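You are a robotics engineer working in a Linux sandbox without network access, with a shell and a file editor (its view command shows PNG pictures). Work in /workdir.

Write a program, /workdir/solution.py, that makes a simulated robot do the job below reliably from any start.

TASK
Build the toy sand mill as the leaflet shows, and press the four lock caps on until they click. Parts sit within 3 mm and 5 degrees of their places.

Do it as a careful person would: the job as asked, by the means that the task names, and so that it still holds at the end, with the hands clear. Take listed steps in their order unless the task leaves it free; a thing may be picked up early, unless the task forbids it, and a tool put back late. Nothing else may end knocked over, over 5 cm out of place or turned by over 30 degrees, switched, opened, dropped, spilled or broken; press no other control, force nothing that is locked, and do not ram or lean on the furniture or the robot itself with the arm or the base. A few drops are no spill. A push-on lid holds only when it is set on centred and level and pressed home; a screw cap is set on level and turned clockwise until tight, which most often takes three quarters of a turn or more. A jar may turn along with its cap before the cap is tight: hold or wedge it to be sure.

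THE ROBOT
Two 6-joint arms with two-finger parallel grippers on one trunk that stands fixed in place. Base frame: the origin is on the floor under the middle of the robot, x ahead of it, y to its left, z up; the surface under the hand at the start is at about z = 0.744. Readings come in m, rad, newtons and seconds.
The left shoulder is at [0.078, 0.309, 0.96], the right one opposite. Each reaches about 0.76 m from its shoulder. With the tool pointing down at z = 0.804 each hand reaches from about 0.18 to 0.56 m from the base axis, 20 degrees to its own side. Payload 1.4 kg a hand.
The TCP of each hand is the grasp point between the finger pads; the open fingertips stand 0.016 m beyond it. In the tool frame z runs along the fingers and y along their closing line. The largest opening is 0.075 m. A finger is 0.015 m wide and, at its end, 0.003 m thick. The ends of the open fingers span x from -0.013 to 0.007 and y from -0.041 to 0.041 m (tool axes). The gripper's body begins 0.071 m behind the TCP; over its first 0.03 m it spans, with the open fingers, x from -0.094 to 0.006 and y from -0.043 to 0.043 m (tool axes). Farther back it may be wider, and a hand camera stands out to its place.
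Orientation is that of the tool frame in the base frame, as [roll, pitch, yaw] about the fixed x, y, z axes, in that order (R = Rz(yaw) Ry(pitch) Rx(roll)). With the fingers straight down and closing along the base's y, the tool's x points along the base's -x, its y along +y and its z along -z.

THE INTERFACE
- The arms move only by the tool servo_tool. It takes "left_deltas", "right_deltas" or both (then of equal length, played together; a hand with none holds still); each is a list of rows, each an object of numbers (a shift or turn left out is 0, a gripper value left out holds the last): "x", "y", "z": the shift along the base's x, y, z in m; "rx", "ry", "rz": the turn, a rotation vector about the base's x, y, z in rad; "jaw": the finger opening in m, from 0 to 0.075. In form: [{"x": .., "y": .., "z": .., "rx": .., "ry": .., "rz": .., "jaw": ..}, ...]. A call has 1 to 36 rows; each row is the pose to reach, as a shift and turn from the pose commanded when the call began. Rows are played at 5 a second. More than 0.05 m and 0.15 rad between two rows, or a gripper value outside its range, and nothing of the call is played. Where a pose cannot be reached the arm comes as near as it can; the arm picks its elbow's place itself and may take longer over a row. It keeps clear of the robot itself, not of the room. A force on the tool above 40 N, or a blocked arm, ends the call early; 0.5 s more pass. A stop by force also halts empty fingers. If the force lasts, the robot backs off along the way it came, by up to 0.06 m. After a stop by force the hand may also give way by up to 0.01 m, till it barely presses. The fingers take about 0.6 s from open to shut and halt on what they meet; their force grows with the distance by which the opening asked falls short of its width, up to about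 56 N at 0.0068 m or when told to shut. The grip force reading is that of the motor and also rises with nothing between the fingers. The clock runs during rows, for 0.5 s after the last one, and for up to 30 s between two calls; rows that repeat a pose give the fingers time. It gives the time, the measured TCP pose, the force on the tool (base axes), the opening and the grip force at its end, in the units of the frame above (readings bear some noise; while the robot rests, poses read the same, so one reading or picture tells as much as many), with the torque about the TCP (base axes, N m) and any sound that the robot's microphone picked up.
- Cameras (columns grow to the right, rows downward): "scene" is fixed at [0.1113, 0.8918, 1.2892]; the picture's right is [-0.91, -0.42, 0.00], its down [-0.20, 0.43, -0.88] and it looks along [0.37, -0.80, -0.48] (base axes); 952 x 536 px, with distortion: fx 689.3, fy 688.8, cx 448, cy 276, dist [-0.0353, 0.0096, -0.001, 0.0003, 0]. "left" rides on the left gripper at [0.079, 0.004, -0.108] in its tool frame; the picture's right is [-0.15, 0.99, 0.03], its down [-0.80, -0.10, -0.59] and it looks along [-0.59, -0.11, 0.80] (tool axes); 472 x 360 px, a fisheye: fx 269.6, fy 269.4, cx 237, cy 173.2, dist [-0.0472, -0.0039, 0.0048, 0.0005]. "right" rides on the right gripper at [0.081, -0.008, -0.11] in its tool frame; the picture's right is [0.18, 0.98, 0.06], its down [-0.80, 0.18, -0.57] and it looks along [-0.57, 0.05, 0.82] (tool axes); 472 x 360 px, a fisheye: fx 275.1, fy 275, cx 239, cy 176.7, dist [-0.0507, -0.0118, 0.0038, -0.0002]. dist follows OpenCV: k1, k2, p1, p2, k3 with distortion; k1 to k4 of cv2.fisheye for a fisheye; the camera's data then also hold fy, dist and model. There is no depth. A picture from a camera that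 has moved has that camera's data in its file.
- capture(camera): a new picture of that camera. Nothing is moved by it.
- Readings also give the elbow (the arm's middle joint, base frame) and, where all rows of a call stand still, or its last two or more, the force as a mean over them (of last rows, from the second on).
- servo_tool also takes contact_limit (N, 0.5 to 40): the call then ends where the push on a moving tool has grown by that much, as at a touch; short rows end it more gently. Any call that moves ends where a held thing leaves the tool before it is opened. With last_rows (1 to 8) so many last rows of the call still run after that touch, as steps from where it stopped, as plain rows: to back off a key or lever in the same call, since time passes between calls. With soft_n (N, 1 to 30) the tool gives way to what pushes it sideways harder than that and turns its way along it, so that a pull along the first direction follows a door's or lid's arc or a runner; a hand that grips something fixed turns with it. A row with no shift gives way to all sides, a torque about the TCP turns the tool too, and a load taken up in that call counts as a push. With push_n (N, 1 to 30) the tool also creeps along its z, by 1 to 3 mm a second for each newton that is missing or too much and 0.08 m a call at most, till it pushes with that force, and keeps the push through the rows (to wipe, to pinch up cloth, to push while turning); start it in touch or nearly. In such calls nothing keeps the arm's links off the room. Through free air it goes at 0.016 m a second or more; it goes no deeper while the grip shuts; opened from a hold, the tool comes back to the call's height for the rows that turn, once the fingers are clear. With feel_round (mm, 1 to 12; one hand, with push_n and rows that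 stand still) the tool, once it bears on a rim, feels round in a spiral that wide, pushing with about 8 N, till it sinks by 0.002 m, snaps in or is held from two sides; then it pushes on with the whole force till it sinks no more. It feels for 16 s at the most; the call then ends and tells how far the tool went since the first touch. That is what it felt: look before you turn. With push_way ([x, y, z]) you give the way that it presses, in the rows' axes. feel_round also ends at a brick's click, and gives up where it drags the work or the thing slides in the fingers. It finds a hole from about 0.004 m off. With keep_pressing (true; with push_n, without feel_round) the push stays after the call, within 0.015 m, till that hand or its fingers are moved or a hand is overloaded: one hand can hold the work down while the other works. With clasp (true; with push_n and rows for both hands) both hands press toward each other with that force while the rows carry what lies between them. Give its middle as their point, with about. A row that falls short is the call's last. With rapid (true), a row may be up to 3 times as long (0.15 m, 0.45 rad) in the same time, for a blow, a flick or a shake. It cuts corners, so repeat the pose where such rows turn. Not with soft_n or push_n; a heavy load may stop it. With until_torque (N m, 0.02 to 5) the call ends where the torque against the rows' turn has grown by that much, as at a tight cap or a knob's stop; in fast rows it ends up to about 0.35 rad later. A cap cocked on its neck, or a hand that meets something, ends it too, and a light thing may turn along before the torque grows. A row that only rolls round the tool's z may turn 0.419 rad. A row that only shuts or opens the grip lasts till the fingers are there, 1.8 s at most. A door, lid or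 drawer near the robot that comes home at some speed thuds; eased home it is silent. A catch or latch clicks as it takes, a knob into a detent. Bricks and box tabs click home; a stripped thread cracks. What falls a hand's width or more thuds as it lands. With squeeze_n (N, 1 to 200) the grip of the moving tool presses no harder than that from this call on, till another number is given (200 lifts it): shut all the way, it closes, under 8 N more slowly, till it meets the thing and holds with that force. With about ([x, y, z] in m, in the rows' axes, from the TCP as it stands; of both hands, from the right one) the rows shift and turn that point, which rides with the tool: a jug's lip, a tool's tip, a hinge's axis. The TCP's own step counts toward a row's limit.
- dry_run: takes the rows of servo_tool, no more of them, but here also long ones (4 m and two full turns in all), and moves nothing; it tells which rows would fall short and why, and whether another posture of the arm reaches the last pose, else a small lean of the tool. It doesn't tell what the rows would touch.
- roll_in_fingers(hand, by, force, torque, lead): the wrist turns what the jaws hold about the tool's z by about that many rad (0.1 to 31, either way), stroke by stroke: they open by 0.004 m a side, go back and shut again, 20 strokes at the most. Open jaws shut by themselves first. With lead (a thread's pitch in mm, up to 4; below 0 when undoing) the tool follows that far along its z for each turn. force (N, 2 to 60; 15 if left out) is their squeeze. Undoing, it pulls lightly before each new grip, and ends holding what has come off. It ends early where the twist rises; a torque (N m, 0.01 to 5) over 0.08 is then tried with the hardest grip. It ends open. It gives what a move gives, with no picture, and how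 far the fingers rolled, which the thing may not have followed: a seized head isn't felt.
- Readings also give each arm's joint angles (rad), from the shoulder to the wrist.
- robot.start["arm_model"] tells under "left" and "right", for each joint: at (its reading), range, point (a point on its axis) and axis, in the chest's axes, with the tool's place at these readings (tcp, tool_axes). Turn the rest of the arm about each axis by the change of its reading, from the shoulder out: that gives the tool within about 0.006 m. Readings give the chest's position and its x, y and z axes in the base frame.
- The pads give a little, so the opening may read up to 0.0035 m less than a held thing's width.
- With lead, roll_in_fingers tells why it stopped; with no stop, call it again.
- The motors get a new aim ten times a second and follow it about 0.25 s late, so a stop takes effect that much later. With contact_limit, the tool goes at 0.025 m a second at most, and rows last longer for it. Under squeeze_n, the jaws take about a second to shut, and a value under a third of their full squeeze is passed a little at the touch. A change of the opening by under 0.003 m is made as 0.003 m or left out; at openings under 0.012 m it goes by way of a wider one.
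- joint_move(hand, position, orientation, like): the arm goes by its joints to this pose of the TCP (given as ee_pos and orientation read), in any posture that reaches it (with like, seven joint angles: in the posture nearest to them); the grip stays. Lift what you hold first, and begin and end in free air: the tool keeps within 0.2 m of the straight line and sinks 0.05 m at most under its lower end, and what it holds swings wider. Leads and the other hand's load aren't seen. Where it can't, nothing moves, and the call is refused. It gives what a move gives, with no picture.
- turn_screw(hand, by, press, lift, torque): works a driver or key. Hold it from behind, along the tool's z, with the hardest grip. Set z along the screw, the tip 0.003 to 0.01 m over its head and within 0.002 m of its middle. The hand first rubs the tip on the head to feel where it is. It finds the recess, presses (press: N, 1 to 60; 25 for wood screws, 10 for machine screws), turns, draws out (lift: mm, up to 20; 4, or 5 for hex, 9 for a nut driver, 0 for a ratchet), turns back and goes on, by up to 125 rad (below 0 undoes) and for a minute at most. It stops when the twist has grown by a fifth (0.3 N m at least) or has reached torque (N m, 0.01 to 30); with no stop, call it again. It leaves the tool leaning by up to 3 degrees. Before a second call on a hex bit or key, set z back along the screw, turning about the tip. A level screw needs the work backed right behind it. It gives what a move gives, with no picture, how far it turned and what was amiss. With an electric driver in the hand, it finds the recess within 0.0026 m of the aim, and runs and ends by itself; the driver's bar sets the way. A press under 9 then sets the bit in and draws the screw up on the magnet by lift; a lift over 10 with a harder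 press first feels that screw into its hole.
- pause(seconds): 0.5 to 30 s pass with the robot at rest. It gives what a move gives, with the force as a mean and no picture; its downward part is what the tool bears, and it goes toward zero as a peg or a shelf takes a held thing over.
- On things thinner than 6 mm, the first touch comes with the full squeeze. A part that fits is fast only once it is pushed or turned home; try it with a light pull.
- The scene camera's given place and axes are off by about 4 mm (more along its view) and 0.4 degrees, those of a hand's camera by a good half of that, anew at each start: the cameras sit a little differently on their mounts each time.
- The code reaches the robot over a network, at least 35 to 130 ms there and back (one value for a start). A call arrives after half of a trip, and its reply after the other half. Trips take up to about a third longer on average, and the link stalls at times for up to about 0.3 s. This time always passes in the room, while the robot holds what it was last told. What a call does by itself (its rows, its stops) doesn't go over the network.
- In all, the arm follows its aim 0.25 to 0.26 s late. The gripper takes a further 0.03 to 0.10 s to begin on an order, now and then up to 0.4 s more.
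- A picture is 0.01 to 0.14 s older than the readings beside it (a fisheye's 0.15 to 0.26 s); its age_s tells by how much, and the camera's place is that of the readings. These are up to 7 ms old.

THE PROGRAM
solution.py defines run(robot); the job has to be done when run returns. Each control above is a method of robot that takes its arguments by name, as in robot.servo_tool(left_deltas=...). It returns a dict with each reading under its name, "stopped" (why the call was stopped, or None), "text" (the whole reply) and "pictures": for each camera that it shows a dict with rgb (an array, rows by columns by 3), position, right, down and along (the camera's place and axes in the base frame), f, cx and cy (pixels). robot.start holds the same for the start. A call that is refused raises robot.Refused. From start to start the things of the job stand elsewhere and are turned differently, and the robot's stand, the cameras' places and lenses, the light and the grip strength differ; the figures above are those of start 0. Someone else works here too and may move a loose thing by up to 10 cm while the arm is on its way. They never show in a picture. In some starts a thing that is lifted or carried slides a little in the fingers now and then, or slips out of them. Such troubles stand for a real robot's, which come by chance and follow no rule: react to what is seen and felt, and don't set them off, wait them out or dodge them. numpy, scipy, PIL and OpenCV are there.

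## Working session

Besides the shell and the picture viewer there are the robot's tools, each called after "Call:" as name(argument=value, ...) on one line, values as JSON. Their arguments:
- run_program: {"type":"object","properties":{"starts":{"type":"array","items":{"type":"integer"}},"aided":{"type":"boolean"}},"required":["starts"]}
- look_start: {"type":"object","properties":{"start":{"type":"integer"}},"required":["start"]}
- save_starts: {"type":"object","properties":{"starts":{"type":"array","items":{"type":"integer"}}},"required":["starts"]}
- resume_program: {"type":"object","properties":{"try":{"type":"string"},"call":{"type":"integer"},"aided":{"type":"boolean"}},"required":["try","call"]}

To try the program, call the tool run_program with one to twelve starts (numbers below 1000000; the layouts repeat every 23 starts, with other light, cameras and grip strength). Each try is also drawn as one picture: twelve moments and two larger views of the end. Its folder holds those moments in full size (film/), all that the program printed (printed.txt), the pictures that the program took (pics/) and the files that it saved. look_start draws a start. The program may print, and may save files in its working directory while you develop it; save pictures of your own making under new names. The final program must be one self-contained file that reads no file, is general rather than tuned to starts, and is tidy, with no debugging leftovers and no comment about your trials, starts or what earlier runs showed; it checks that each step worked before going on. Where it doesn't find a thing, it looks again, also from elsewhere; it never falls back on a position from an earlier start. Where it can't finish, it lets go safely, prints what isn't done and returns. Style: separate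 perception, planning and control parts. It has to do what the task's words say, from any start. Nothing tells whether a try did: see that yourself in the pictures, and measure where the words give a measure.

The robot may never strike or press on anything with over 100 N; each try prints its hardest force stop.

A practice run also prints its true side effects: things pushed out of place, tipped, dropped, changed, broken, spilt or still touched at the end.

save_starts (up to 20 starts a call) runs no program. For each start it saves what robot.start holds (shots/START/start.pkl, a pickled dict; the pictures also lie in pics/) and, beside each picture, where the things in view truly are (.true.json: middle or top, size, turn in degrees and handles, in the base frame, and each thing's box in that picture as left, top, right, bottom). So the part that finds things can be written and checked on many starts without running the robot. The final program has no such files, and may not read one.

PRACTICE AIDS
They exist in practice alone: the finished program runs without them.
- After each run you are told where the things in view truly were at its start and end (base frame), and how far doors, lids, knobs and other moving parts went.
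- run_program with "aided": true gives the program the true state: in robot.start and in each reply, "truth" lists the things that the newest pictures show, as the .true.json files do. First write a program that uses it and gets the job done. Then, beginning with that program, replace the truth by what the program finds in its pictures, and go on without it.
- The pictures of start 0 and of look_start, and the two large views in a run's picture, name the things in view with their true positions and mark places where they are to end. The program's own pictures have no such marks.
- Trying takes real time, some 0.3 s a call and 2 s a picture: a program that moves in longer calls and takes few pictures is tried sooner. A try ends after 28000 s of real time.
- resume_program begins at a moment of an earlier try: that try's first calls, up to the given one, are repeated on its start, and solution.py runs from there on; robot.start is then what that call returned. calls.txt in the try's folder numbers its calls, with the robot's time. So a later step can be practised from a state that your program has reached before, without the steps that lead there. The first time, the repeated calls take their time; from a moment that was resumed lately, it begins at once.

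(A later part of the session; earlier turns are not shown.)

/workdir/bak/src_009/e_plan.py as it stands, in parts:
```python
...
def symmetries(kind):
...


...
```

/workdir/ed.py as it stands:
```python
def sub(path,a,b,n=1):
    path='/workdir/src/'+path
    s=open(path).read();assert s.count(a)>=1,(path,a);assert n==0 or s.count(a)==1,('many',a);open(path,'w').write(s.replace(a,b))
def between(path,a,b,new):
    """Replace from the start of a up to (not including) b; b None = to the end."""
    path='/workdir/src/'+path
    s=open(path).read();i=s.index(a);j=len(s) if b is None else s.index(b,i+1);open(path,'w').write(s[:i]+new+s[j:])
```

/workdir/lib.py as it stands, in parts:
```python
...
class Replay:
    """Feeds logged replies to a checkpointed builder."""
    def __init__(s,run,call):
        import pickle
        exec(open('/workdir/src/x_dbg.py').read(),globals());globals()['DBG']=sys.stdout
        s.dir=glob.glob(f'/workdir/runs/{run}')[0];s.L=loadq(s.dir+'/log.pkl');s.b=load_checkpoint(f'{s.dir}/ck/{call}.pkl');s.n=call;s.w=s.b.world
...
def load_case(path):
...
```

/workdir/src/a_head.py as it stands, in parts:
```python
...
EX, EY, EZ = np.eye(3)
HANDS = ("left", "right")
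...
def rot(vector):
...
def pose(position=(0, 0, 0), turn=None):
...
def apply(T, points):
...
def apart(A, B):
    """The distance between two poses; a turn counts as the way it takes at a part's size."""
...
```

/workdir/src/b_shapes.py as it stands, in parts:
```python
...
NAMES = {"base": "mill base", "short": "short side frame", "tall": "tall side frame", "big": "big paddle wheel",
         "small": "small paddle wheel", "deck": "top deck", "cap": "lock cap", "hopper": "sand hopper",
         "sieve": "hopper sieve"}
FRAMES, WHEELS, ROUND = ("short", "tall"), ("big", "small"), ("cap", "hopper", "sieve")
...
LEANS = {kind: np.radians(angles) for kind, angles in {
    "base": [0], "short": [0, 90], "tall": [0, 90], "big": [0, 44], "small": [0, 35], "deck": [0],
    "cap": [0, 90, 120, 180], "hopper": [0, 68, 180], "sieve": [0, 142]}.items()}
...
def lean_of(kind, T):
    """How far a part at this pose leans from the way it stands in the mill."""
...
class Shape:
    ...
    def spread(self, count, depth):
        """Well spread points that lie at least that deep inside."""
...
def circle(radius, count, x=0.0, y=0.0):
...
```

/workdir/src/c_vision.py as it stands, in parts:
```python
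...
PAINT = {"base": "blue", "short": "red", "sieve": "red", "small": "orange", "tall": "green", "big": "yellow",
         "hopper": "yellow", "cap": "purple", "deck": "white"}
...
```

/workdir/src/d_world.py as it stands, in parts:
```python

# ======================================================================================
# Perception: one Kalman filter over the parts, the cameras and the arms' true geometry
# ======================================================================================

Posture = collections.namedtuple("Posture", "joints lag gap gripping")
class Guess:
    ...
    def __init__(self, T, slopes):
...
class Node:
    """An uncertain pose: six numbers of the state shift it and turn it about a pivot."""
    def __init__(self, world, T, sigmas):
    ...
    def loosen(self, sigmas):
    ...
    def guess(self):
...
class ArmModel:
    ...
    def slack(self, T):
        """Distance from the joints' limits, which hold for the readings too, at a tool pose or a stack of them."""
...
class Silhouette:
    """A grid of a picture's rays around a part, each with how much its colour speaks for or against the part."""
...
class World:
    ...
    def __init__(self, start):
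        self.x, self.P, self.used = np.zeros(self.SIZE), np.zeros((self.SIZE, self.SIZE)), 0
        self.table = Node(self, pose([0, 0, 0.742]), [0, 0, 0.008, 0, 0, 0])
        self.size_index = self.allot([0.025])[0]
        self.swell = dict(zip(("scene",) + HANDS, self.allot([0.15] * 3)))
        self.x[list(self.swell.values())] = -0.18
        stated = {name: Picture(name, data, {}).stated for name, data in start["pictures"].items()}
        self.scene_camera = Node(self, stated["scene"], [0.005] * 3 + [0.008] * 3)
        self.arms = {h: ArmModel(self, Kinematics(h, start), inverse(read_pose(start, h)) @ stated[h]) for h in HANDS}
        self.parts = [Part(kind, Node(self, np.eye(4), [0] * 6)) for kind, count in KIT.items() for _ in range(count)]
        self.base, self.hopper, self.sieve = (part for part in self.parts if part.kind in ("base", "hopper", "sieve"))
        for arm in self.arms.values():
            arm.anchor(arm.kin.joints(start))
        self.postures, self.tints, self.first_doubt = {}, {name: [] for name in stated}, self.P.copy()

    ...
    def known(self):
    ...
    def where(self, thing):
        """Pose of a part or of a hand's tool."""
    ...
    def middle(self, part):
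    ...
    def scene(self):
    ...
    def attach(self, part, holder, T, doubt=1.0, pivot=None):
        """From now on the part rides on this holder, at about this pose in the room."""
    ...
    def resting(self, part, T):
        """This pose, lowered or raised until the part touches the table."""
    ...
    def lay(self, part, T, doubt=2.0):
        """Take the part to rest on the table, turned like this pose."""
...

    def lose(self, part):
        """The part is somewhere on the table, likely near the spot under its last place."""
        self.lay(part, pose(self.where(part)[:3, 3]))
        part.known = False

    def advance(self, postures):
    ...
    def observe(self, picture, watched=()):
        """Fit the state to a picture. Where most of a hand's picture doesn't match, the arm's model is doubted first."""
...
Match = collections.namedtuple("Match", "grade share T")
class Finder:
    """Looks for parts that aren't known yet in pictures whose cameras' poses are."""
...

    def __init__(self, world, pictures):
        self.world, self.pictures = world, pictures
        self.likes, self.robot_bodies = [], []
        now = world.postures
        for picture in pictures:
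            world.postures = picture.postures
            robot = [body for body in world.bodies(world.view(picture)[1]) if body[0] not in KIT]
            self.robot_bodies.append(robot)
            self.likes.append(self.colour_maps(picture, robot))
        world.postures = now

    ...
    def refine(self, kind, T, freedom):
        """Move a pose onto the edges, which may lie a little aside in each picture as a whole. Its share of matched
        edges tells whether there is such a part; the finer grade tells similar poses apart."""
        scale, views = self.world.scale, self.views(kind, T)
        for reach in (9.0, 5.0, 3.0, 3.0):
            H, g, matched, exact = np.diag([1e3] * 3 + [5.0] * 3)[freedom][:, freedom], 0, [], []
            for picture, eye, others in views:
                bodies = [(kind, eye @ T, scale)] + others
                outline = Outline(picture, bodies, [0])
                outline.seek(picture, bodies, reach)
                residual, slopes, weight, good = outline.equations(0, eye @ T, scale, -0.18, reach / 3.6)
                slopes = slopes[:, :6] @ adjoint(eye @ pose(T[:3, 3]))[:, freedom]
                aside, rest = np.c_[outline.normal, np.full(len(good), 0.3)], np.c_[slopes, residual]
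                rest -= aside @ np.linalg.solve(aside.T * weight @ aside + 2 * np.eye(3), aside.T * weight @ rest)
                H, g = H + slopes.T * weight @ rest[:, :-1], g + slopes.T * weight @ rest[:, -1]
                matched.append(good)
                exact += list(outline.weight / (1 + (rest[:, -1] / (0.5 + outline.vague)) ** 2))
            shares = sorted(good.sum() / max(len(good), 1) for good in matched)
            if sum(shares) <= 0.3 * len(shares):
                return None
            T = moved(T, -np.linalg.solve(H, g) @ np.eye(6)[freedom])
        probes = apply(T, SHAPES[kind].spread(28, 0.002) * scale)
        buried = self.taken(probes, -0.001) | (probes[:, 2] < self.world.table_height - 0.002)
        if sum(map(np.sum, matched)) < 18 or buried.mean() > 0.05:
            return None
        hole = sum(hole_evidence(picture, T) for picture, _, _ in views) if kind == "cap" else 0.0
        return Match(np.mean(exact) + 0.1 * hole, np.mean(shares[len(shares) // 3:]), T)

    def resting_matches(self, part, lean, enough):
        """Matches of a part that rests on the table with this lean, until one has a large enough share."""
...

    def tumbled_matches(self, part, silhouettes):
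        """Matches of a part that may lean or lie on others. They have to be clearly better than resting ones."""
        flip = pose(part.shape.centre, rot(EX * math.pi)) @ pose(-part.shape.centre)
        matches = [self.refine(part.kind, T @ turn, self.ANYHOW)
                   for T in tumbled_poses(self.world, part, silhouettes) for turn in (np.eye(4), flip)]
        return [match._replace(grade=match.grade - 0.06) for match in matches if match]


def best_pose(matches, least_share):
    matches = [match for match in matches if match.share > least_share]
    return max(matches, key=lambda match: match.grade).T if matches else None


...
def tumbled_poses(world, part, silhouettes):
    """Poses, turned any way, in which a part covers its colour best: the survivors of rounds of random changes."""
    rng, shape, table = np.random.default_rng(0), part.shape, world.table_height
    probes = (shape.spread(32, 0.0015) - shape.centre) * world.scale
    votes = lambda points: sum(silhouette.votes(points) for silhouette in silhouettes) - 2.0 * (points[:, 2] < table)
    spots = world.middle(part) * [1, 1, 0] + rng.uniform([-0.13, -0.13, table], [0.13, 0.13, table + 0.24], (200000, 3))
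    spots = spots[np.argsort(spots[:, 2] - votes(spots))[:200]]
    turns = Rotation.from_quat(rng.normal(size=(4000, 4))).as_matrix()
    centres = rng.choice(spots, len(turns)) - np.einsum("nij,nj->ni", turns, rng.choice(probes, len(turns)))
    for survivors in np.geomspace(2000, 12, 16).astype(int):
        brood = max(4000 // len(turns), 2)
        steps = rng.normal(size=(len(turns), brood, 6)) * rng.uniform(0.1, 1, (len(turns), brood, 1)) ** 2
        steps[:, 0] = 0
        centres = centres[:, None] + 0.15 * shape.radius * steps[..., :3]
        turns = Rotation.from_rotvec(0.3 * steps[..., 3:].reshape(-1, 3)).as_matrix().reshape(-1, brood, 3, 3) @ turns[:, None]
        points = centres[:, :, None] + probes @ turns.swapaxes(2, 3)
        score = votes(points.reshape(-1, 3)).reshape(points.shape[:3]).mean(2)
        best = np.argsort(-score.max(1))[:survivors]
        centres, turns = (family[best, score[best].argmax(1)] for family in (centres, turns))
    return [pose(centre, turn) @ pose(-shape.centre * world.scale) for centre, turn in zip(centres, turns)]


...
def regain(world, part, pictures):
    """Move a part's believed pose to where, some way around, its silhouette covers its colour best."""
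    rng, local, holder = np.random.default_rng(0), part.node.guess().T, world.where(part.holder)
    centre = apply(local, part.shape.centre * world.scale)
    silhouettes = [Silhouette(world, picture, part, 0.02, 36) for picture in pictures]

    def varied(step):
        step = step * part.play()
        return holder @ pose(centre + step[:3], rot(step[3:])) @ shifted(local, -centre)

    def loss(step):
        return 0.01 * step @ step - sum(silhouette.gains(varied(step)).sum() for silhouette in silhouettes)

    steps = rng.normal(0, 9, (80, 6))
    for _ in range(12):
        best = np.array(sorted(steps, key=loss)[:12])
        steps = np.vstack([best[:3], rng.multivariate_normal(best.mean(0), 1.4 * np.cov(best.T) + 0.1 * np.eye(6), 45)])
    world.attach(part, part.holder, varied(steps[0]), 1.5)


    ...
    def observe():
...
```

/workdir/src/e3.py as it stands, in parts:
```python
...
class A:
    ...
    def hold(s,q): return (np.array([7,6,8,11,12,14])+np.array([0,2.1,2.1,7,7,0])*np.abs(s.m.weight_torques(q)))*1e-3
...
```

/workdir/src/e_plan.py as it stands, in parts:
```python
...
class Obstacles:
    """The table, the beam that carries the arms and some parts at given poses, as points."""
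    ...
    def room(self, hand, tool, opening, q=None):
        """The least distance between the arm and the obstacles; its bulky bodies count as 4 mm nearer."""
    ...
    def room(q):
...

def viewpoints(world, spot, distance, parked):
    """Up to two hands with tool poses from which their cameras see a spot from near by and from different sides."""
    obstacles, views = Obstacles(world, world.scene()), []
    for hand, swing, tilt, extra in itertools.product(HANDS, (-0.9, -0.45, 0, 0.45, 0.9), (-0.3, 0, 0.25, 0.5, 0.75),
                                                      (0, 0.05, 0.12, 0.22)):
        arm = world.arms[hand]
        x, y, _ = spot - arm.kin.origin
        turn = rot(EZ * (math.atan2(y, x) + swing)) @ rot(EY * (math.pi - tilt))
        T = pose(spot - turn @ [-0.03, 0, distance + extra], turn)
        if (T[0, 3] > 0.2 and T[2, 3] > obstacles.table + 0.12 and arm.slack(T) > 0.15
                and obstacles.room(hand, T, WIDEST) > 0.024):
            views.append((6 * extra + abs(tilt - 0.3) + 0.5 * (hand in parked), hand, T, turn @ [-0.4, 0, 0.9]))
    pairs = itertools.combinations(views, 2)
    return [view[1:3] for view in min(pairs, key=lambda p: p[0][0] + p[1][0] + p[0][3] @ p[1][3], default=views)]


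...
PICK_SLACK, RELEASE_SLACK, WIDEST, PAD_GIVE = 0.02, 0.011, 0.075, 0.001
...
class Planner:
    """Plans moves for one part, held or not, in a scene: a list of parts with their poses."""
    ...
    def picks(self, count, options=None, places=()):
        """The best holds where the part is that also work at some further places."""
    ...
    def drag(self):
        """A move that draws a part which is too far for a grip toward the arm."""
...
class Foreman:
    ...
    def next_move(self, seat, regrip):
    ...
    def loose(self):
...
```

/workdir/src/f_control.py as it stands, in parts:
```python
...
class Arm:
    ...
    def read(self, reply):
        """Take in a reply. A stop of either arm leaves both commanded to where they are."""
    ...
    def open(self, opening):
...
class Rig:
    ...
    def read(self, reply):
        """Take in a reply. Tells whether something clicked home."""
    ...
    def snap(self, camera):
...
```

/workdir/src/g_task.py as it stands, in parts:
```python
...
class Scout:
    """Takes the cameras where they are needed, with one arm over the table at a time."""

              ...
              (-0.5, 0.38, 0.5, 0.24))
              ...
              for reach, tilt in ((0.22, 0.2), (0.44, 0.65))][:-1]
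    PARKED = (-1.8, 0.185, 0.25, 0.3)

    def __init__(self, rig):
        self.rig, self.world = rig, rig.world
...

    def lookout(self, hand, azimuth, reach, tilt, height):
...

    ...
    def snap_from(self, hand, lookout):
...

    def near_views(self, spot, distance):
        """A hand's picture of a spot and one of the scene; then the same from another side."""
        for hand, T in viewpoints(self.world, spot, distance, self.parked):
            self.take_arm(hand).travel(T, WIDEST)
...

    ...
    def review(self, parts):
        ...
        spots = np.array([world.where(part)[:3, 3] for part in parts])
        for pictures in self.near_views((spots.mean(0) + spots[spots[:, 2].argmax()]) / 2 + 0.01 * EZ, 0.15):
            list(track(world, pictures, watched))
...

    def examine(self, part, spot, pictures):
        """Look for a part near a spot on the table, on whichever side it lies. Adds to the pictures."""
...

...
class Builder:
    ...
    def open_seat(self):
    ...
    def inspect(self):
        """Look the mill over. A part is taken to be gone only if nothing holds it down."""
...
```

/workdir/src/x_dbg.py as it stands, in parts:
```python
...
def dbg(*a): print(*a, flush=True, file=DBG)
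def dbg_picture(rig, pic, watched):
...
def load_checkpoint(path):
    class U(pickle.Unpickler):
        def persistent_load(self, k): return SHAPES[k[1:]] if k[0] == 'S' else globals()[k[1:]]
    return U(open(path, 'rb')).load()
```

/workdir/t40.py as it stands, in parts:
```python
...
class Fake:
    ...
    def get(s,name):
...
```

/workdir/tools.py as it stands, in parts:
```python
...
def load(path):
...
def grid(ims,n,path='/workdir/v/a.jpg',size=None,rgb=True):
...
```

View /workdir/v/a.jpg

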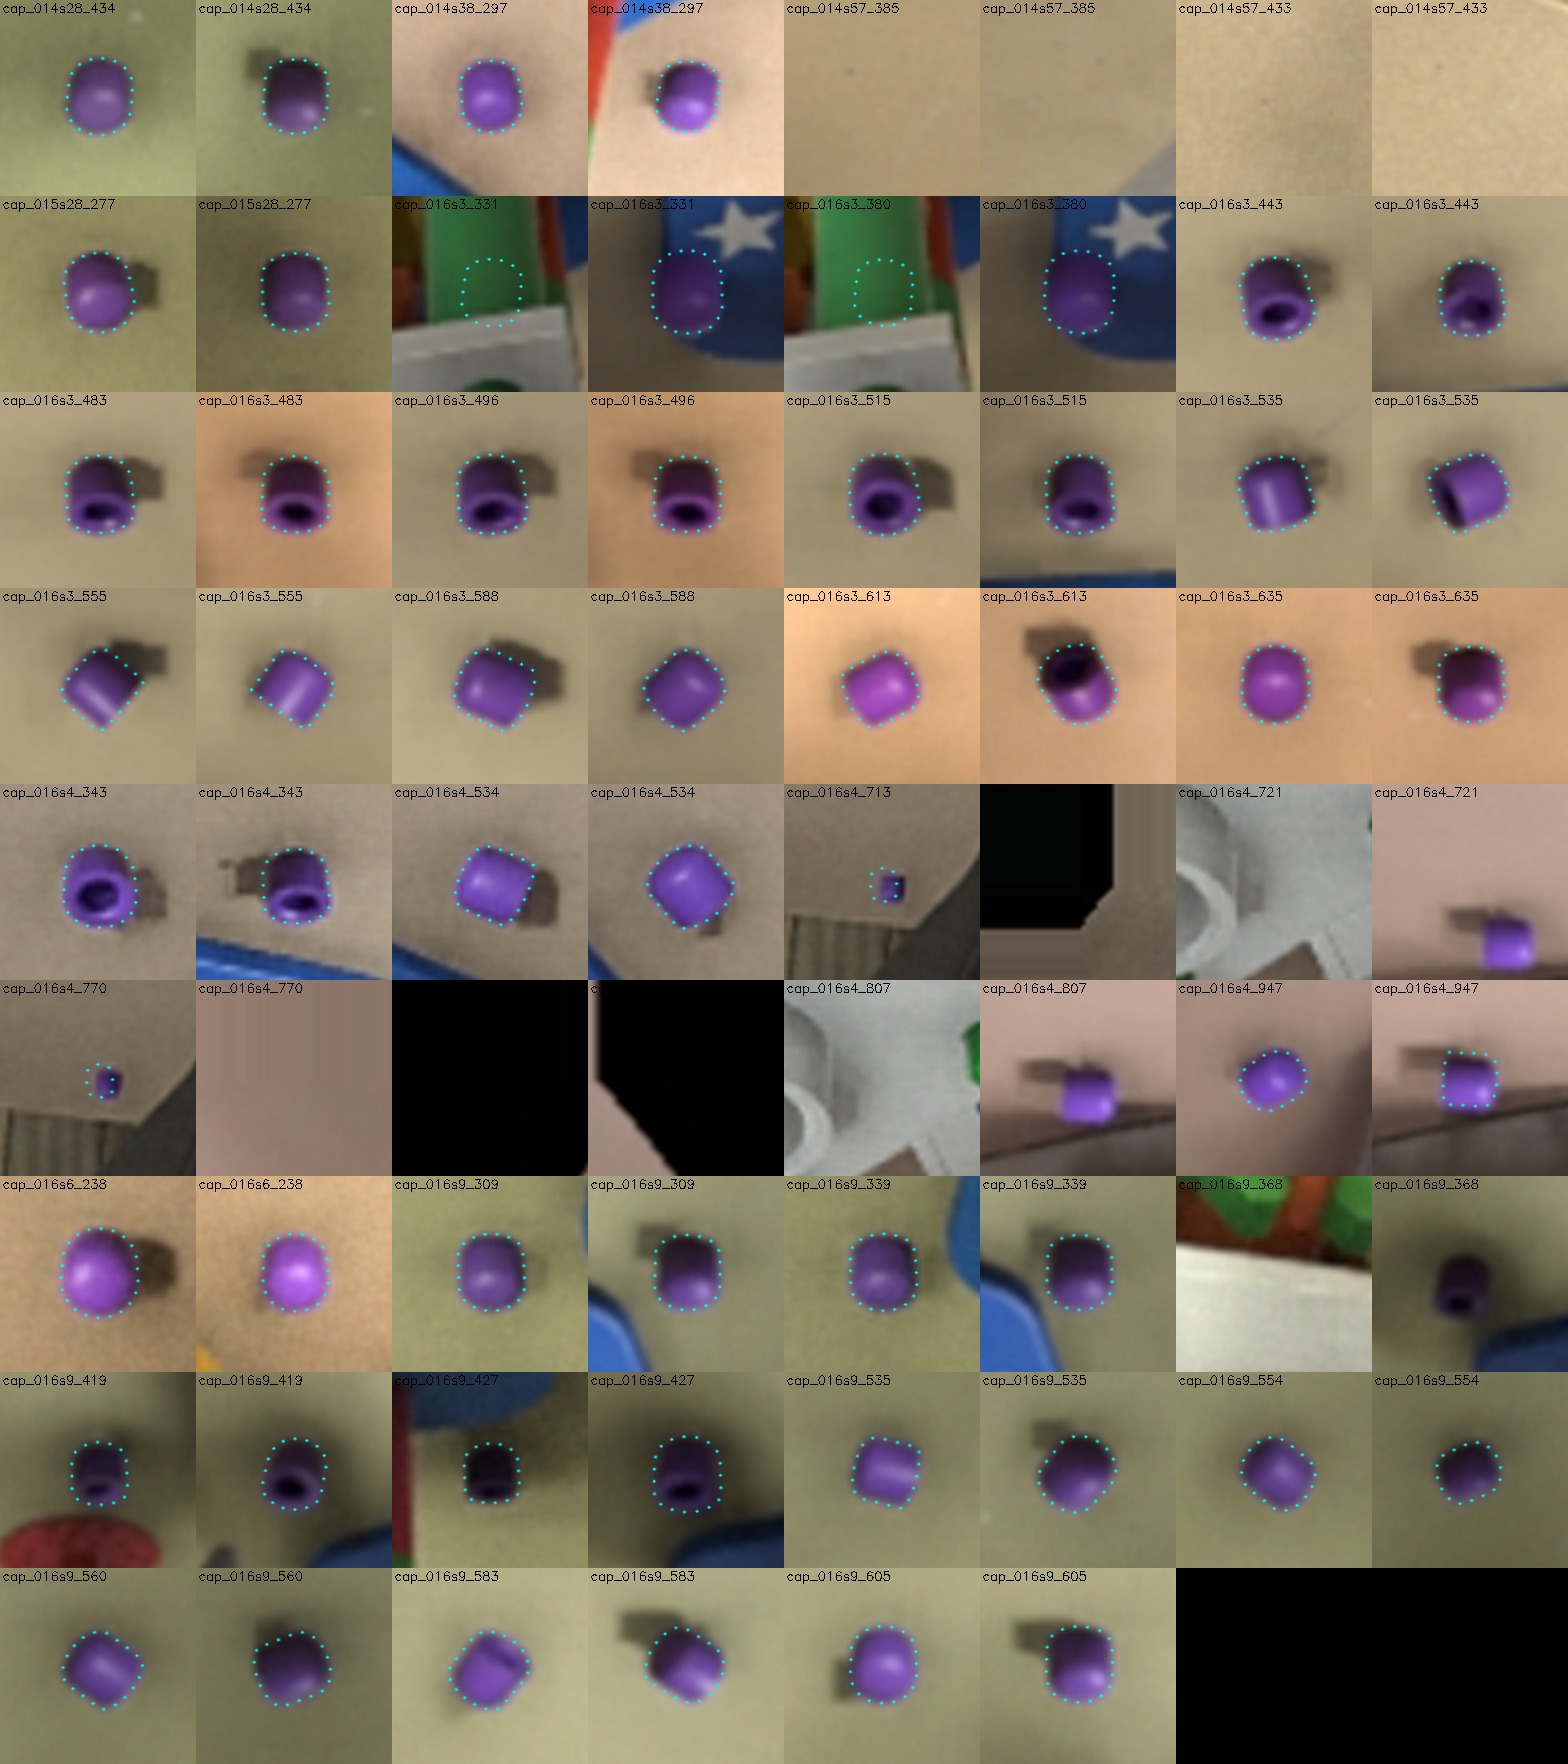

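View /workdir/v/b.jpg

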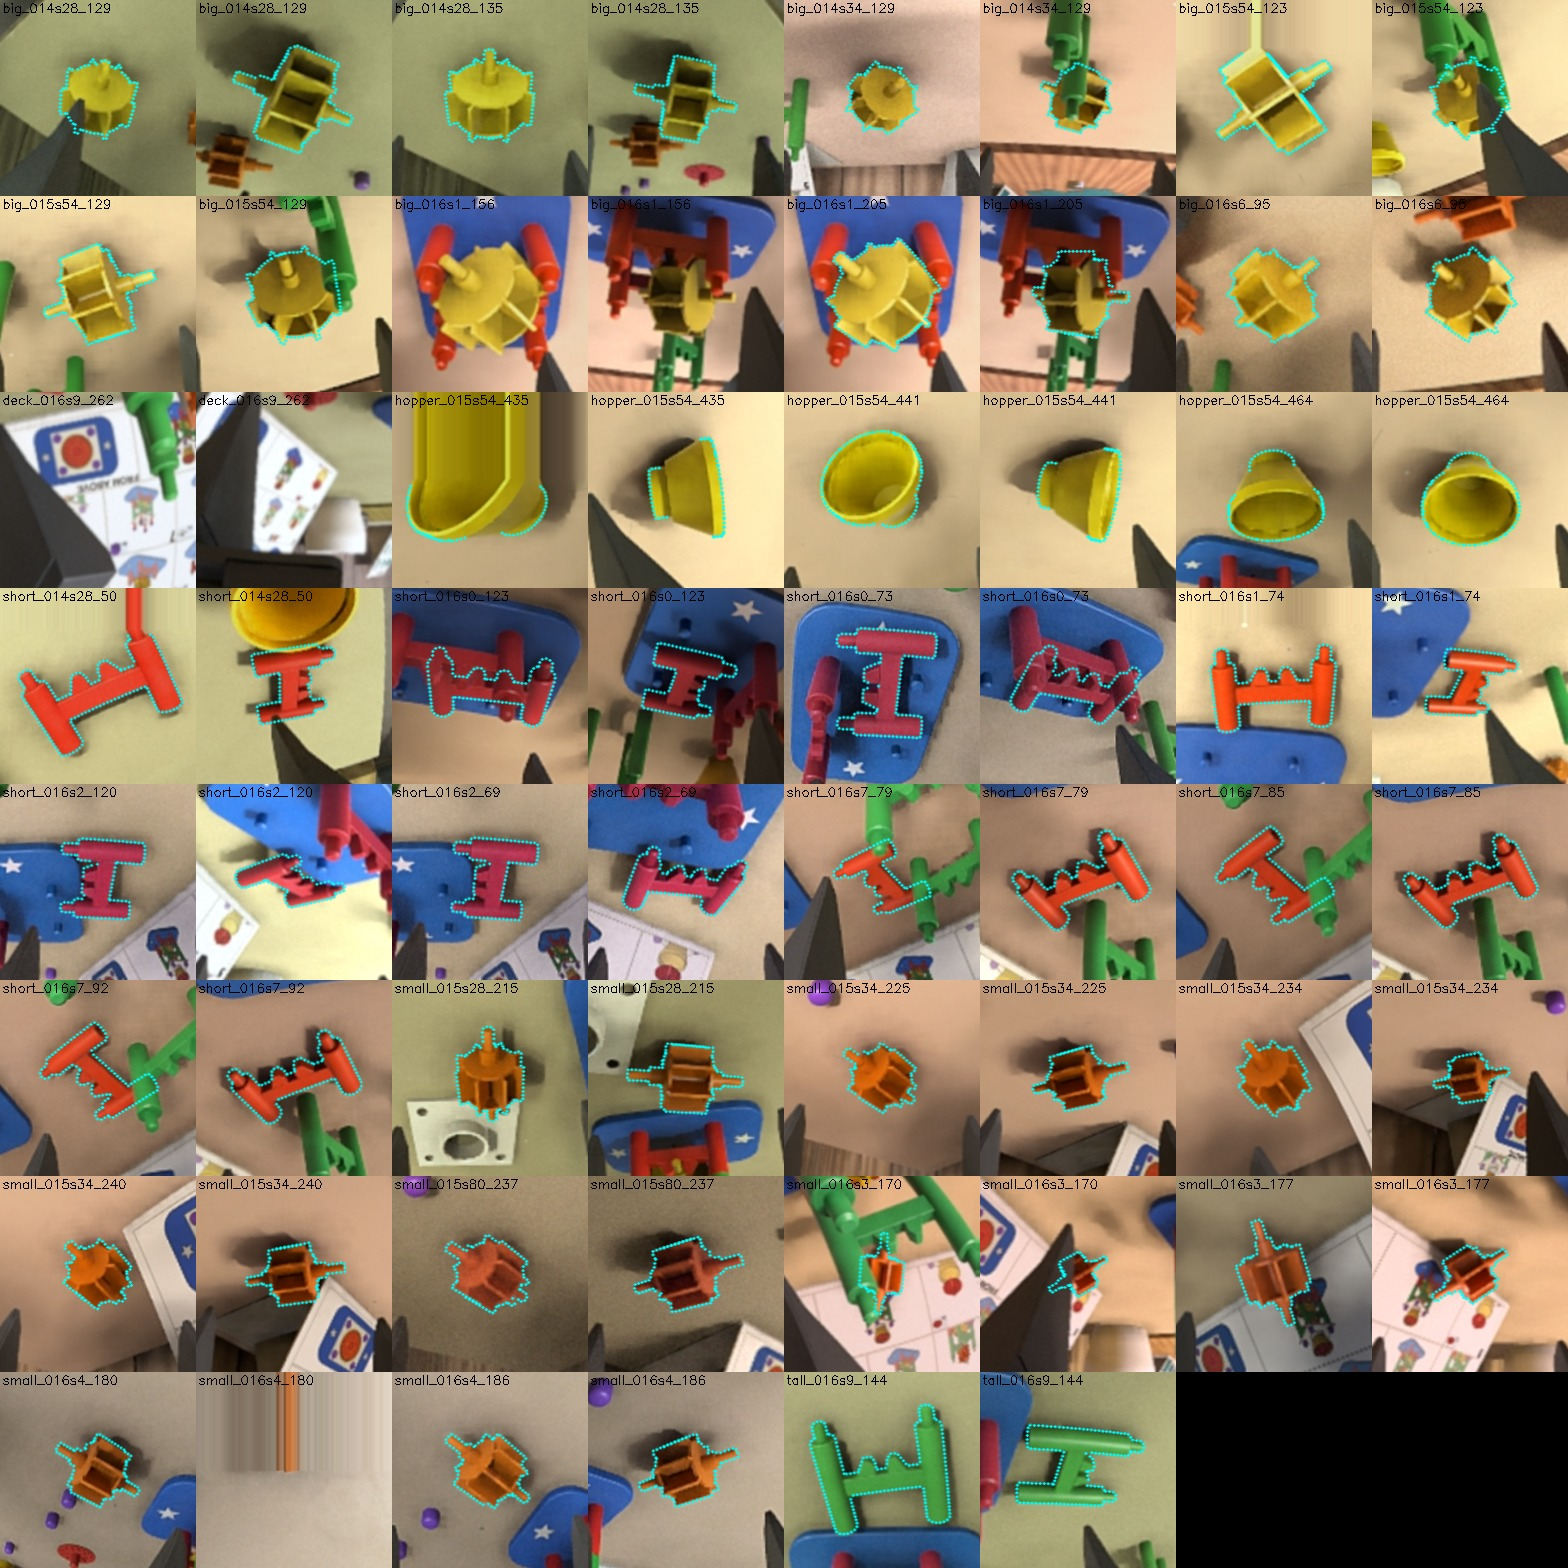

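```bash
cd /workdir && cat > p.py <<'EOF'
from ed import *
sub('d_world.py','''        if sum(map(np.sum, matched)) < 18 or buried.mean() > 0.05:
''','''        if sum(map(np.sum, matched)) < self.least_edges or buried.mean() > 0.05:
''')
sub('d_world.py','Match(np.mean(exact) + 0.1 * hole','Match(sum(exact) / (len(exact) + 10) + 0.1 * hole')
sub('d_world.py','''    def __init__(self, world, pictures):
        self.world, self.pictures = world, pictures
''','''    def __init__(self, world, pictures, least_edges=18):
        self.world, self.pictures, self.least_edges = world, pictures, least_edges
''')
sub('d_world.py','rng, shape, table = np.random.default_rng(0), part.shape','rng, shape, table = world.rng, part.shape')
sub('d_world.py','''        self.table = Node(self, pose([0, 0, 0.742])''','''        self.rng = np.random.default_rng(0)
        self.table = Node(self, pose([0, 0, 0.742])''')
sub('d_world.py','''rng, local, holder = np.random.default_rng(0), part.node''','''rng, local, holder = world.rng, part.node''')
EOF
python3 p.py && cat > t62.py <<'EOF'
from lib import *
import inspect
src=inspect.getsource(tumbled_poses)
VAR={'base':[],
 'late':[('np.geomspace(2000, 12, 16)','np.geomspace(2000, 12, 30)')],
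 'probes':[('spread(32, 0.0015)','spread(64, 0.001)')],
 'distinct':[('np.geomspace(2000, 12, 16)','np.geomspace(2000, 100, 20)'),('    return [pose(centre, turn) @ pose(-shape.centre * world.scale) for centre, turn in zip(centres, turns)]',
 '''    axes = turns[:, :, 1 if part.kind in WHEELS else 2]
    alike = (np.abs(axes @ axes.T) > 0.95) & (np.linalg.norm(centres - centres[:, None], axis=2) < 0.01)
    return [pose(centres[i], turns[i]) @ pose(-shape.centre * world.scale) for i in np.flatnonzero(~np.tril(alike, -1).any(1))[:12]]''')]}
for f in sys.argv[1:]:
    w,part,pics,t=load_case(f);sil=[]
    w.lay(part,pose(np.array(t['centre'])+[.02,.01,0]));part.known=False
    for p in pics:
        w.observe(p);sil.append(Silhouette(w,p,part,0.12,170))
    F=Finder(w,pics);out=[]
    for name,subs in VAR.items():
        s=src
        for a,b in subs: assert a in s;s=s.replace(a,b)
        exec(s);g=[];t0=time.time()
        for seed in range(4):
            w.rng=np.random.default_rng(seed);g.append(max([m.grade for m in F.tumbled_matches(part,sil) if m.share>.62],default=0))
        out.append('%s %s %.0fs'%(name,' '.join('%2.0f'%(x*100) for x in g),(time.time()-t0)/4))
    print('%-24s'%f[3:-4],' | '.join(out),flush=True)
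EOF
(timeout 560 python3 t62.py cs/big_016_start1* cs/big_015_start54_123* cs/small_015_start34_240* cs/deck* cs/cap_016_start3_331* > o1 2>&1 &) ; timeout 560 python3 t62.py cs/short_016_start0_73* cs/small_016_start3_177* cs/hopper_015_start54_441* cs/cap_016_start3_496* cs/cap_016_start3_588* cs/cap_016_start4_343* cs/cap_016_start9_427* > o2 2>&1; sleep 60; cat o1 o2
```

```text
big_016_start1_156       base 41  0  0  0 2s | late 41  0  0  0 2s | probes 41  0  0  0 3s | distinct 41  0  0  0 3s
big_016_start1_205       base  0 17  0  0 2s | late  0 17  0  0 3s | probes  0 17  0  0 2s | distinct  0 17  0  0 2s
big_015_start54_123      base 55 55 55 54 2s | late 55 55 55 54 2s | probes 55 55 55 54 2s | distinct 55 55 55 54 2s
small_015_start34_240    base 15 15 39 12 2s | late 15 15 39 12 2s | probes 15 15 39 12 2s | distinct 15 15 39 12 2s
deck_016_start9_262      base 75 71 73 75 1s | late 75 71 73 75 1s | probes 75 71 73 75 1s | distinct 75 71 73 75 1s
cap_016_start3_331       base 60 58 59 58 1s | late 60 58 59 58 1s | probes 60 58 59 58 1s | distinct 60 58 59 58 1s
short_016_start0_73      base 75 75 75 76 2s | late 75 75 75 76 2s | probes 75 75 75 76 2s | distinct 75 75 75 76 2s
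small_016_start3_177     base 57 53 56  0 2s | late 57 53 56  0 2s | probes 57 53 56  0 2s | distinct 57 53 56  0 2s
hopper_015_start54_441   base 57 57 58 57 2s | late 57 57 58 57 2s | probes 57 57 58 57 2s | distinct 57 57 58 57 2s
cap_016_start3_496       base 74 81 81 82 1s | late 74 81 81 82 1s | probes 74 81 81 82 1s | distinct 74 81 81 82 1s
cap_016_start3_588       base 54 47 47 55 1s | late 54 47 47 55 1s | probes 54 47 47 55 1s | distinct 54 47 47 55 1s
cap_016_start4_343       base 76 78 80 76 1s | late 76 78 80 76 1s | probes 76 78 80 76 1s | distinct 76 78 80 76 1s
cap_016_start9_427       base 77 60 74 45 1s | late 77 60 74 45 1s | probes 77 60 74 45 1s | distinct 77 60 74 45 1s
```

```bash
cd /workdir && sed -i 's/exec(s);/exec(s,sys.modules["lib"].__dict__);/' t62.py && cat > r62.sh <<'EOF'
timeout 560 python3 t62.py cs/big_016_start1* cs/big_015_start54_123* cs/small_015_start34_240* cs/small_016_start3_177* > o1 2>&1 &
timeout 560 python3 t62.py cs/short_016_start0_73*  cs/hopper_015_start54_441* cs/cap_016_start3_496* cs/cap_016_start3_588* cs/cap_016_start4_343* cs/cap_016_start9_427* cs/deck* cs/cap_016_start3_331* > o2 2>&1; wait; cat o1 o2
EOF
bash r62.sh
```

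```text
big_016_start1_156       base 41  0  0  0 2s | late  0 19 10  0 3s | probes  0  0 12  0 3s | distinct 24 52 41 51 3s
big_016_start1_205       base  0 17  0  0 2s | late 50 27  0  0 3s | probes  0  0  0  0 3s | distinct  0 27 35 27 2s
big_015_start54_123      base 55 55 55 54 2s | late 56 55 56 55 3s | probes 56 56 56 56 3s | distinct 51 45  0 46 1s
small_015_start34_240    base 15 15 39 12 2s | late 12 42 44 12 2s | probes 57 54 54 56 3s | distinct 57 53 13  7 2s
small_016_start3_177     base 57 53 56  0 2s | late 56 55 56 57 2s | probes 57 58 57 57 2s | distinct 54 56 54 56 1s
short_016_start0_73      base 75 75 75 76 2s | late 76 76 75 75 2s | probes 75 76 76 76 3s | distinct 75 76 75 75 1s
hopper_015_start54_441   base 57 57 58 57 2s | late 57 58 57 57 2s | probes 58 57 56 57 2s | distinct 57 53 42 55 1s
cap_016_start3_496       base 74 81 81 82 1s | late 72 81 43 82 2s | probes 83 82 72 83 2s | distinct 70 83 80 81 1s
cap_016_start3_588       base 54 47 47 55 1s | late 93 48 96 48 2s | probes 48 47 96 48 2s | distinct 96 95 96 95 1s
cap_016_start4_343       base 76 78 80 76 1s | late 78 79 79 77 2s | probes 79 79 52 79 2s | distinct 78 79 76 78 1s
cap_016_start9_427       base 77 60 74 45 1s | late 47 77 75 66 1s | probes 74 76 71 76 2s | distinct 77 74 72 70 1s
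deck_016_start9_262      base 75 71 73 75 1s | late 72 72 74 73 1s | probes 70 72 71 72 2s | distinct 73 73 74 71 1s
cap_016_start3_331       base 60 58 59 58 1s | late 58 57 59 58 2s | probes 60 60 61 61 2s | distinct 59 59 59 59 1s
```

```bash
cd /workdir && cat > p.py <<'EOF'
from ed import *
between('d_world.py','    def tumbled_matches(','def best_pose','''    def tumbled_matches(self, part, silhouettes):
        """Matches of a part that may lean or lie on others. They have to be clearly better than resting ones."""
        poses = tumbled_poses(self.world, part, silhouettes)
        for count in (6, 3, 3):
            matches = filter(None, (self.refine(part.kind, T, self.ANYHOW) for T in poses))
            matches = sorted(matches, key=lambda match: -match.grade)[:count]
            poses = [match.T for match in matches]
        return [match._replace(grade=match.grade - 0.07) for match in matches]


''')
sub('d_world.py','spread(32, 0.0015)','spread(64, 0.001)')
sub('d_world.py','np.geomspace(2000, 12, 16)','np.geomspace(2000, 24, 24)')
sub('d_world.py','''        best = np.argsort(-score.max(1))[:survivors]
        centres, turns = (family[best, score[best].argmax(1)] for family in (centres, turns))
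''','''        order = np.argsort(-score.max(1))
        centres, turns = (family[order, score[order].argmax(1)] for family in (centres, turns))
        niches = np.c_[(centres - centres[0]) / shape.radius, 2 * turns[:, :, 1 if part.kind in WHEELS else 2]]
        best = np.sort(np.unique(np.rint(niches).astype(int), axis=0, return_index=True)[1])[:survivors]
        centres, turns = centres[best], turns[best]
''')
sub('d_world.py','''"""Poses, turned any way, in which a part covers its colour best: the survivors of rounds of random changes."""''','''"""Unlike poses, turned any way, in which a part covers its colour: the survivors of rounds of random changes."""''')
s=open('t62.py').read();i=s.index("VAR=");j=s.index('for f in sys')
open('t62.py','w').write(s[:i]+"VAR={'base':[],'fine':[('2 * turns[','3 * turns[')],'deep':[('spread(64, 0.001)','spread(64, 0.002)')],'many':[('2000, 24, 24','2000, 40, 24')]}\n"+s[j:])
EOF
python3 p.py; bash r62.sh
```

```text
big_016_start1_156       base 50 51 51 44 4s | fine 50 50 51 22 5s | deep 50 50 50 50 5s | many 50 51 50 50 5s
big_016_start1_205       base 50 51 25 50 5s | fine 50 49 49 49 4s | deep 51 50 50 50 4s | many 50 51 49 50 5s
big_015_start54_123      base 54 54 54 53 4s | fine 54 54 54 53 4s | deep 54 53 54 53 4s | many 55 54 55 53 4s
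small_015_start34_240    base 55 55 56 55 4s | fine 54 55 55 56 4s | deep 55 55 54 55 4s | many 55 55 56 55 4s
small_016_start3_177     base 55 56 56 54 4s | fine 55 55 56 54 4s | deep 55 56 55 56 4s | many 55 56 56 54 4s
short_016_start0_73      base 74 74 74 74 4s | fine 74 74 74 74 4s | deep 74 74 74 74 4s | many 74 74 74 74 5s
hopper_015_start54_441   base 55 55 55 57 3s | fine 57 55 56 57 4s | deep 57 55 56 57 4s | many 55 54 55 57 3s
cap_016_start3_496       base 74 74 74 74 3s | fine 74 74 74 74 3s | deep 74 74 74 74 3s | many 74 74 74 73 3s
cap_016_start3_588       base 94 95 95 95 3s | fine 56 94 95 95 3s | deep 95 95 95 94 3s | many 95 95 95 95 3s
cap_016_start4_343       base 78 78 77 78 3s | fine 78 78 77 79 3s | deep 77 77 77 77 3s | many 77 78 78 76 3s
cap_016_start9_427       base 74 53 74 73 2s | fine 75 73 71 74 2s | deep 75 74 75 74 3s | many 76 73 73 74 3s
deck_016_start9_262      base 65 72 73 67 2s | fine  0 69 67 71 3s | deep 71 71 68 76 3s | many 67 71 67 64 3s
cap_016_start3_331       base 56 59 58 58 3s | fine 57 58 59 57 3s | deep 58 56 58 57 3s | many 56 59 58 58 3s
```

```bash
cd /workdir && cat > p.py <<'EOF'
from ed import *
sub('d_world.py','spread(64, 0.001)','spread(64, 0.002)')
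sub('d_world.py','np.geomspace(2000, 24, 24)','np.geomspace(2000, 32, 24)')
sub('d_world.py','''    def lose(self, part):
''','''    def discover(self, part, T):
        """Take in a lost part's pose, turned as near to its last one as its symmetry allows. It may be propped up."""
        T = min(T @ symmetries(part.kind), key=lambda twin: apart(twin, self.where(part)))
        if apart(self.resting(part, T), T) < 0.001 and np.abs(LEANS[part.kind] - lean_of(part.kind, T)).min() < 0.001:
            self.lay(part, T)
        else:
            self.attach(part, None, T, 2.0)
            part.node.loosen([0, 0, 0.002, 0.06, 0.06, 0])

    def suppose(self, part, T):
        """The part is to be looked for near this pose."""
        self.attach(part, None, T)
        part.known = False

    def lose(self, part):
''')
sub('d_world.py','''        self.lay(part, pose(self.where(part)[:3, 3]))
        part.known = False
''','''        self.suppose(part, self.resting(part, pose(self.where(part)[:3, 3])))
''')
sub('d_world.py','''    def tumbled_matches(self''','''    def lying_matches(self, part, enough):
        return [match for lean in LEANS[part.kind] for match in self.resting_matches(part, lean, enough)]

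    def tumbled_matches(self''')
between('e_plan.py','def viewpoints(','    pairs = itertools','''def viewpoints(world, spot, distance, parked, openly):
    """Up to two hands with tool poses from which their cameras see a spot from near by and from different sides,
    and if it is to be seen openly, rather with nothing in between."""
    obstacles, views = Obstacles(world, world.scene()), []
    for hand, swing, tilt, extra in itertools.product(HANDS, (-0.9, -0.45, 0, 0.45, 0.9), (-0.3, 0, 0.25, 0.5, 0.75),
                                                      (0, 0.05, 0.12, 0.22)):
        arm = world.arms[hand]
        x, y, _ = spot - arm.kin.origin
        turn = rot(EZ * (math.atan2(y, x) + swing)) @ rot(EY * (math.pi - tilt))
        T = pose(spot - turn @ [-0.03, 0, distance + extra], turn)
        if (T[0, 3] > 0.2 and T[2, 3] > obstacles.table + min(distance, 0.12) and arm.slack(T) > 0.15
                and obstacles.room(hand, T, WIDEST) > 0.024):
            sight = np.linspace(spot, (T @ arm.mount.guess().T)[:3, 3], 60)[8:]
            blocked = openly and obstacles.tree.query(sight)[0].min() < 0.008
            views.append((6 * extra + abs(tilt - 0.3) + 0.5 * (hand in parked) + 2 * blocked, hand, T, turn @ [-0.4, 0, 0.9]))
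''')
sub('g_task.py','''    def near_views(self, spot, distance):''','''    def near_views(self, spot, distance, openly):''')
sub('g_task.py','viewpoints(self.world, spot, distance, self.parked)','viewpoints(self.world, spot, distance, self.parked, openly)')
sub('g_task.py','+ 0.01 * EZ, 0.15):','+ 0.01 * EZ, 0.15, False):')
between('g_task.py','    def examine(','''

# ======================================================================================
# The job: handling''','''    def examine(self, part, distance, pictures):
        """Look for a part near where it is supposed to be, however it lies. Adds to the pictures."""
        world, silhouettes = self.world, []
        near = [picture for pair in self.near_views(world.middle(part), distance, True) for picture in pair]
        dbg("   looking for", part.kind, world.middle(part) * 1000, distance)  # dev
        pictures += near
        part.known = False
        for picture in near:
            world.observe(picture)
            silhouettes.append(Silhouette(world, picture, part, 0.12, 170))
        finder = Finder(world, near or pictures, self.FEWEST_EDGES)
        T = best_pose(finder.lying_matches(part, 1.0) + finder.tumbled_matches(part, silhouettes), 0.62)
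        if T is not None:
            world.discover(part, T)
            for picture in near:
                world.observe(picture, [part])
        for picture in near: dbg_picture(self.rig, picture, [part])  # dev
        dbg("   examined", part.kind, part.known, world.middle(part) * 1000, "lean %.0f" % np.degrees(lean_of(part.kind, world.where(part))), dbg_true(self, part))  # dev

    def spy(self, part, pictures, ruled_out):
        """Look for a part on the table in pictures from afar, away from some spots."""
        matches = Finder(self.world, pictures, self.FEWEST_EDGES).lying_matches(part, 0.9)
        T = best_pose([match for match in matches
                       if all(np.linalg.norm(match.T[:3, 3] - spot) > 0.05 for spot in ruled_out)], 0.55)
        if T is not None:
            self.world.discover(part, T)

    def search(self, part):
        """Look for a lost part where it last was, on the mill, and then from ever more places.
        What is found is looked at closely."""
        world, pictures, ruled_out = self.world, [self.rig.snap("scene")], []
        world.observe(pictures[0])
        last, lookouts, self.absences[part] = world.where(part), list(itertools.product(HANDS, self.SEARCH)), 0

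        def detour(hand, lookout):
            aim = apply(self.lookout(hand, *lookout), [-0.05, 0, 0.3])
            return np.linalg.norm((aim - last[:3, 3])[:2]) + 0.15 * (hand in self.parked)

        self.examine(part, 0.13, pictures)
        if not part.known and world.base.known:
            world.suppose(part, pose(np.mean([world.middle(other) for other in world.known() if other.built], 0)))
            self.examine(part, 0.16, pictures)
        while lookouts:
            if not part.known and len(ruled_out) < 5:
                self.spy(part, pictures, ruled_out)
            if part.known:
                ruled_out.append(world.where(part)[:3, 3])
                self.examine(part, 0.04 + 1.3 * part.shape.radius, pictures)
            if part.known:
                return
            world.suppose(part, last)
            lookouts.sort(key=lambda choice: -detour(*choice))
            pictures.append(self.snap_from(*lookouts.pop()))
            world.observe(pictures[-1])
            dbg_picture(self.rig, pictures[-1], [])  # dev
''')
sub('g_task.py','''    PARKED = (-1.8, 0.185, 0.25, 0.3)
''','''    PARKED = (-1.8, 0.185, 0.25, 0.3)
    FEWEST_EDGES = 12
''')
open('src/x_dbg.py','a').write('''def dbg_true(b, part):
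    own = sorted((t for t in b.rig.robot.out.get('truth') or [] if t['name'] == NAMES[part.kind]), key=lambda t: np.linalg.norm(t['centre'] - b.world.middle(part)))
    return [(t['centre'], t['tilt']) for t in own[:1]]
''')
sub('x_dbg.py',"    return U(open(path, 'rb')).load()","    b = U(open(path, 'rb')).load(); b.world.rng = np.random.default_rng(0); return b")
EOF
python3 p.py; cat t56.py; ls runs/016_start7/ck runs/016_start4/ck | tr '\n' ' '; cat t40.py
```

```text
from lib import *
np.set_printoptions(precision=1,suppress=True)
for run,c in(('015_start34',212),('015_start80',223)):
    R=Replay(run,c);b=R.b;m=b.foreman.next_move(b.open_seat(),False);P=Planner(R.w,m.part,R.w.scene());t=R.w.where(m.part)@m.hold.T
    print(m.part.kind,m.cost,m.hold.cost,np.degrees(np.arctan2(-t[2,0],-t[2,2])),m.hold.T[:3,3]*1000,[round(1000*P.own.finger_room(m.hold.seated,m.hold.opening(g)),1) for g in np.arange(0,0.022,0.002)])
runs/016_start4/ck: 0.pkl 1000.pkl 1007.pkl 107.pkl 128.pkl 160.pkl 177.pkl 190.pkl 212.pkl 25.pkl 270.pkl 295.pkl 325.pkl 340.pkl 347.pkl 431.pkl 436.pkl 526.pkl 53.pkl 531.pkl 538.pkl 632.pkl 699.pkl 704.pkl 710.pkl 766.pkl 784.pkl 799.pkl 804.pkl 84.pkl 857.pkl 864.pkl 890.pkl 944.pkl 951.pkl 958.pkl 965.pkl 972.pkl 979.pkl 986.pkl 993.pkl  runs/016_start7/ck: 0.pkl 103.pkl 110.pkl 117.pkl 124.pkl 131.pkl 138.pkl 145.pkl 25.pkl 62.pkl 76.pkl 89.pkl 96.pkl from lib import *
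import lib
# replays the survey of logged runs
class Fake:
    Refused=KeyError
    PARKED=Scout.PARKED
    def __init__(s,path): Scout.PARKED=(-1.45,.2,.15,.27) if path[5:8]<='013' else s.PARKED;s.f=open(path,'rb');s.start=s.get('start')
    def get(s,name):
        n,kw,o=pickle.load(s.f);assert n==name,(n,name)
        o['pictures']={c:dict(p,rgb=cv2.imdecode(p['rgb'],1)) for c,p in o['pictures'].items()};return o
    def __getattr__(s,name): return lambda **kw:s.get(name)
lib.dbg=lib.dbg_picture=lambda *a:None
np.set_printoptions(precision=0,suppress=True,linewidth=220)
if __name__=='__main__':
  for d in sorted(sum((glob.glob(f'runs/{a}') for a in sys.argv[1:]),[])):
    b=Builder(Fake(d+'/log.pkl'));t=time.time();b.scout.survey();w=b.world
    print(d[5:],'%.0fs'%(time.time()-t),w.used,compare(w,int(d.split('start')[1])),*[str(w.x[np.r_[a.terms[3],a.shift,a.stand.index[:3]]]*1000).replace('.','') for a in w.arms.values()],flush=True)
```

```bash
cd /workdir && sed -i 's/,\*\[str(w.x.*,flush/,flush/' t40.py && (timeout 2400 python3 t40.py '016*' '015*' '014*' '013*' '012*' '011*' > o4 2>&1 &) ; cat > t63.py <<'EOF'
from lib import *
np.set_printoptions(precision=1,suppress=True)
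def tilt(t): return round(np.degrees(np.arctan2(-t[2,0],-t[2,2])))
def topview(w,path='/workdir/v/a.jpg'):
    im=np.full((800,1400,3),255,np.uint8)
    for p,T in w.scene():
        for q in apply(T,p.shape.skin*w.scale): cv2.circle(im,(int(700-q[1]*1000),int(850-q[0]*1000)),1,dict(blue=(255,0,0),red=(0,0,255),green=(0,160,0),yellow=(0,200,220),orange=(0,120,255),purple=(200,0,160),white=(150,150,150))[PAINT[p.kind]],-1)
    for a in w.arms.values(): q=a.kin.origin;cv2.circle(im,(int(700-q[1]*1000),int(850-q[0]*1000)),8,(0,0,0),-1)
    return im
if __name__=='__main__':
  ims=[]
  for a in sys.argv[1:]:
    run,c=a.split(':');R=Replay(run,int(c));b=R.b;w=R.w;seat=b.open_seat();t0=time.time()
    m=b.foreman.next_move(seat,False)
    print(a,seat.kind,m and (m.part.kind,m.action,m.hand,round(m.cost,1),tilt(w.where(m.part)@m.hold.T),w.where(m.part)[:3,3]*1000,m.goal[:3,3]*1000,'lean',round(np.degrees(lean_of(m.part.kind,m.goal)))),'%.0fs'%(time.time()-t0))
    for p in b.foreman.loose():
        if p.kind==seat.kind:
            for name,sc in (('all',w.scene()),('mill',[x for x in w.scene() if x[0].built]),('none',[])):
                P=Planner(w,p,sc);print('  ',name,w.middle(p)*1000,w.where(p)[:3,2],[(round(c,1),h[0],tilt(P.T@ho.T),round(ho.width*1000)) for c,h,ho,_ in P.picks(3)],'drag',bool(P.drag()))
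    ims.append(topview(w))
  grid(ims,2,size=(700,400),rgb=False)
EOF
python3 t63.py 016_start7:89 016_start4:951
```

```text
016_start7:89 short None 1s
016_start4:951 cap None 0s
```

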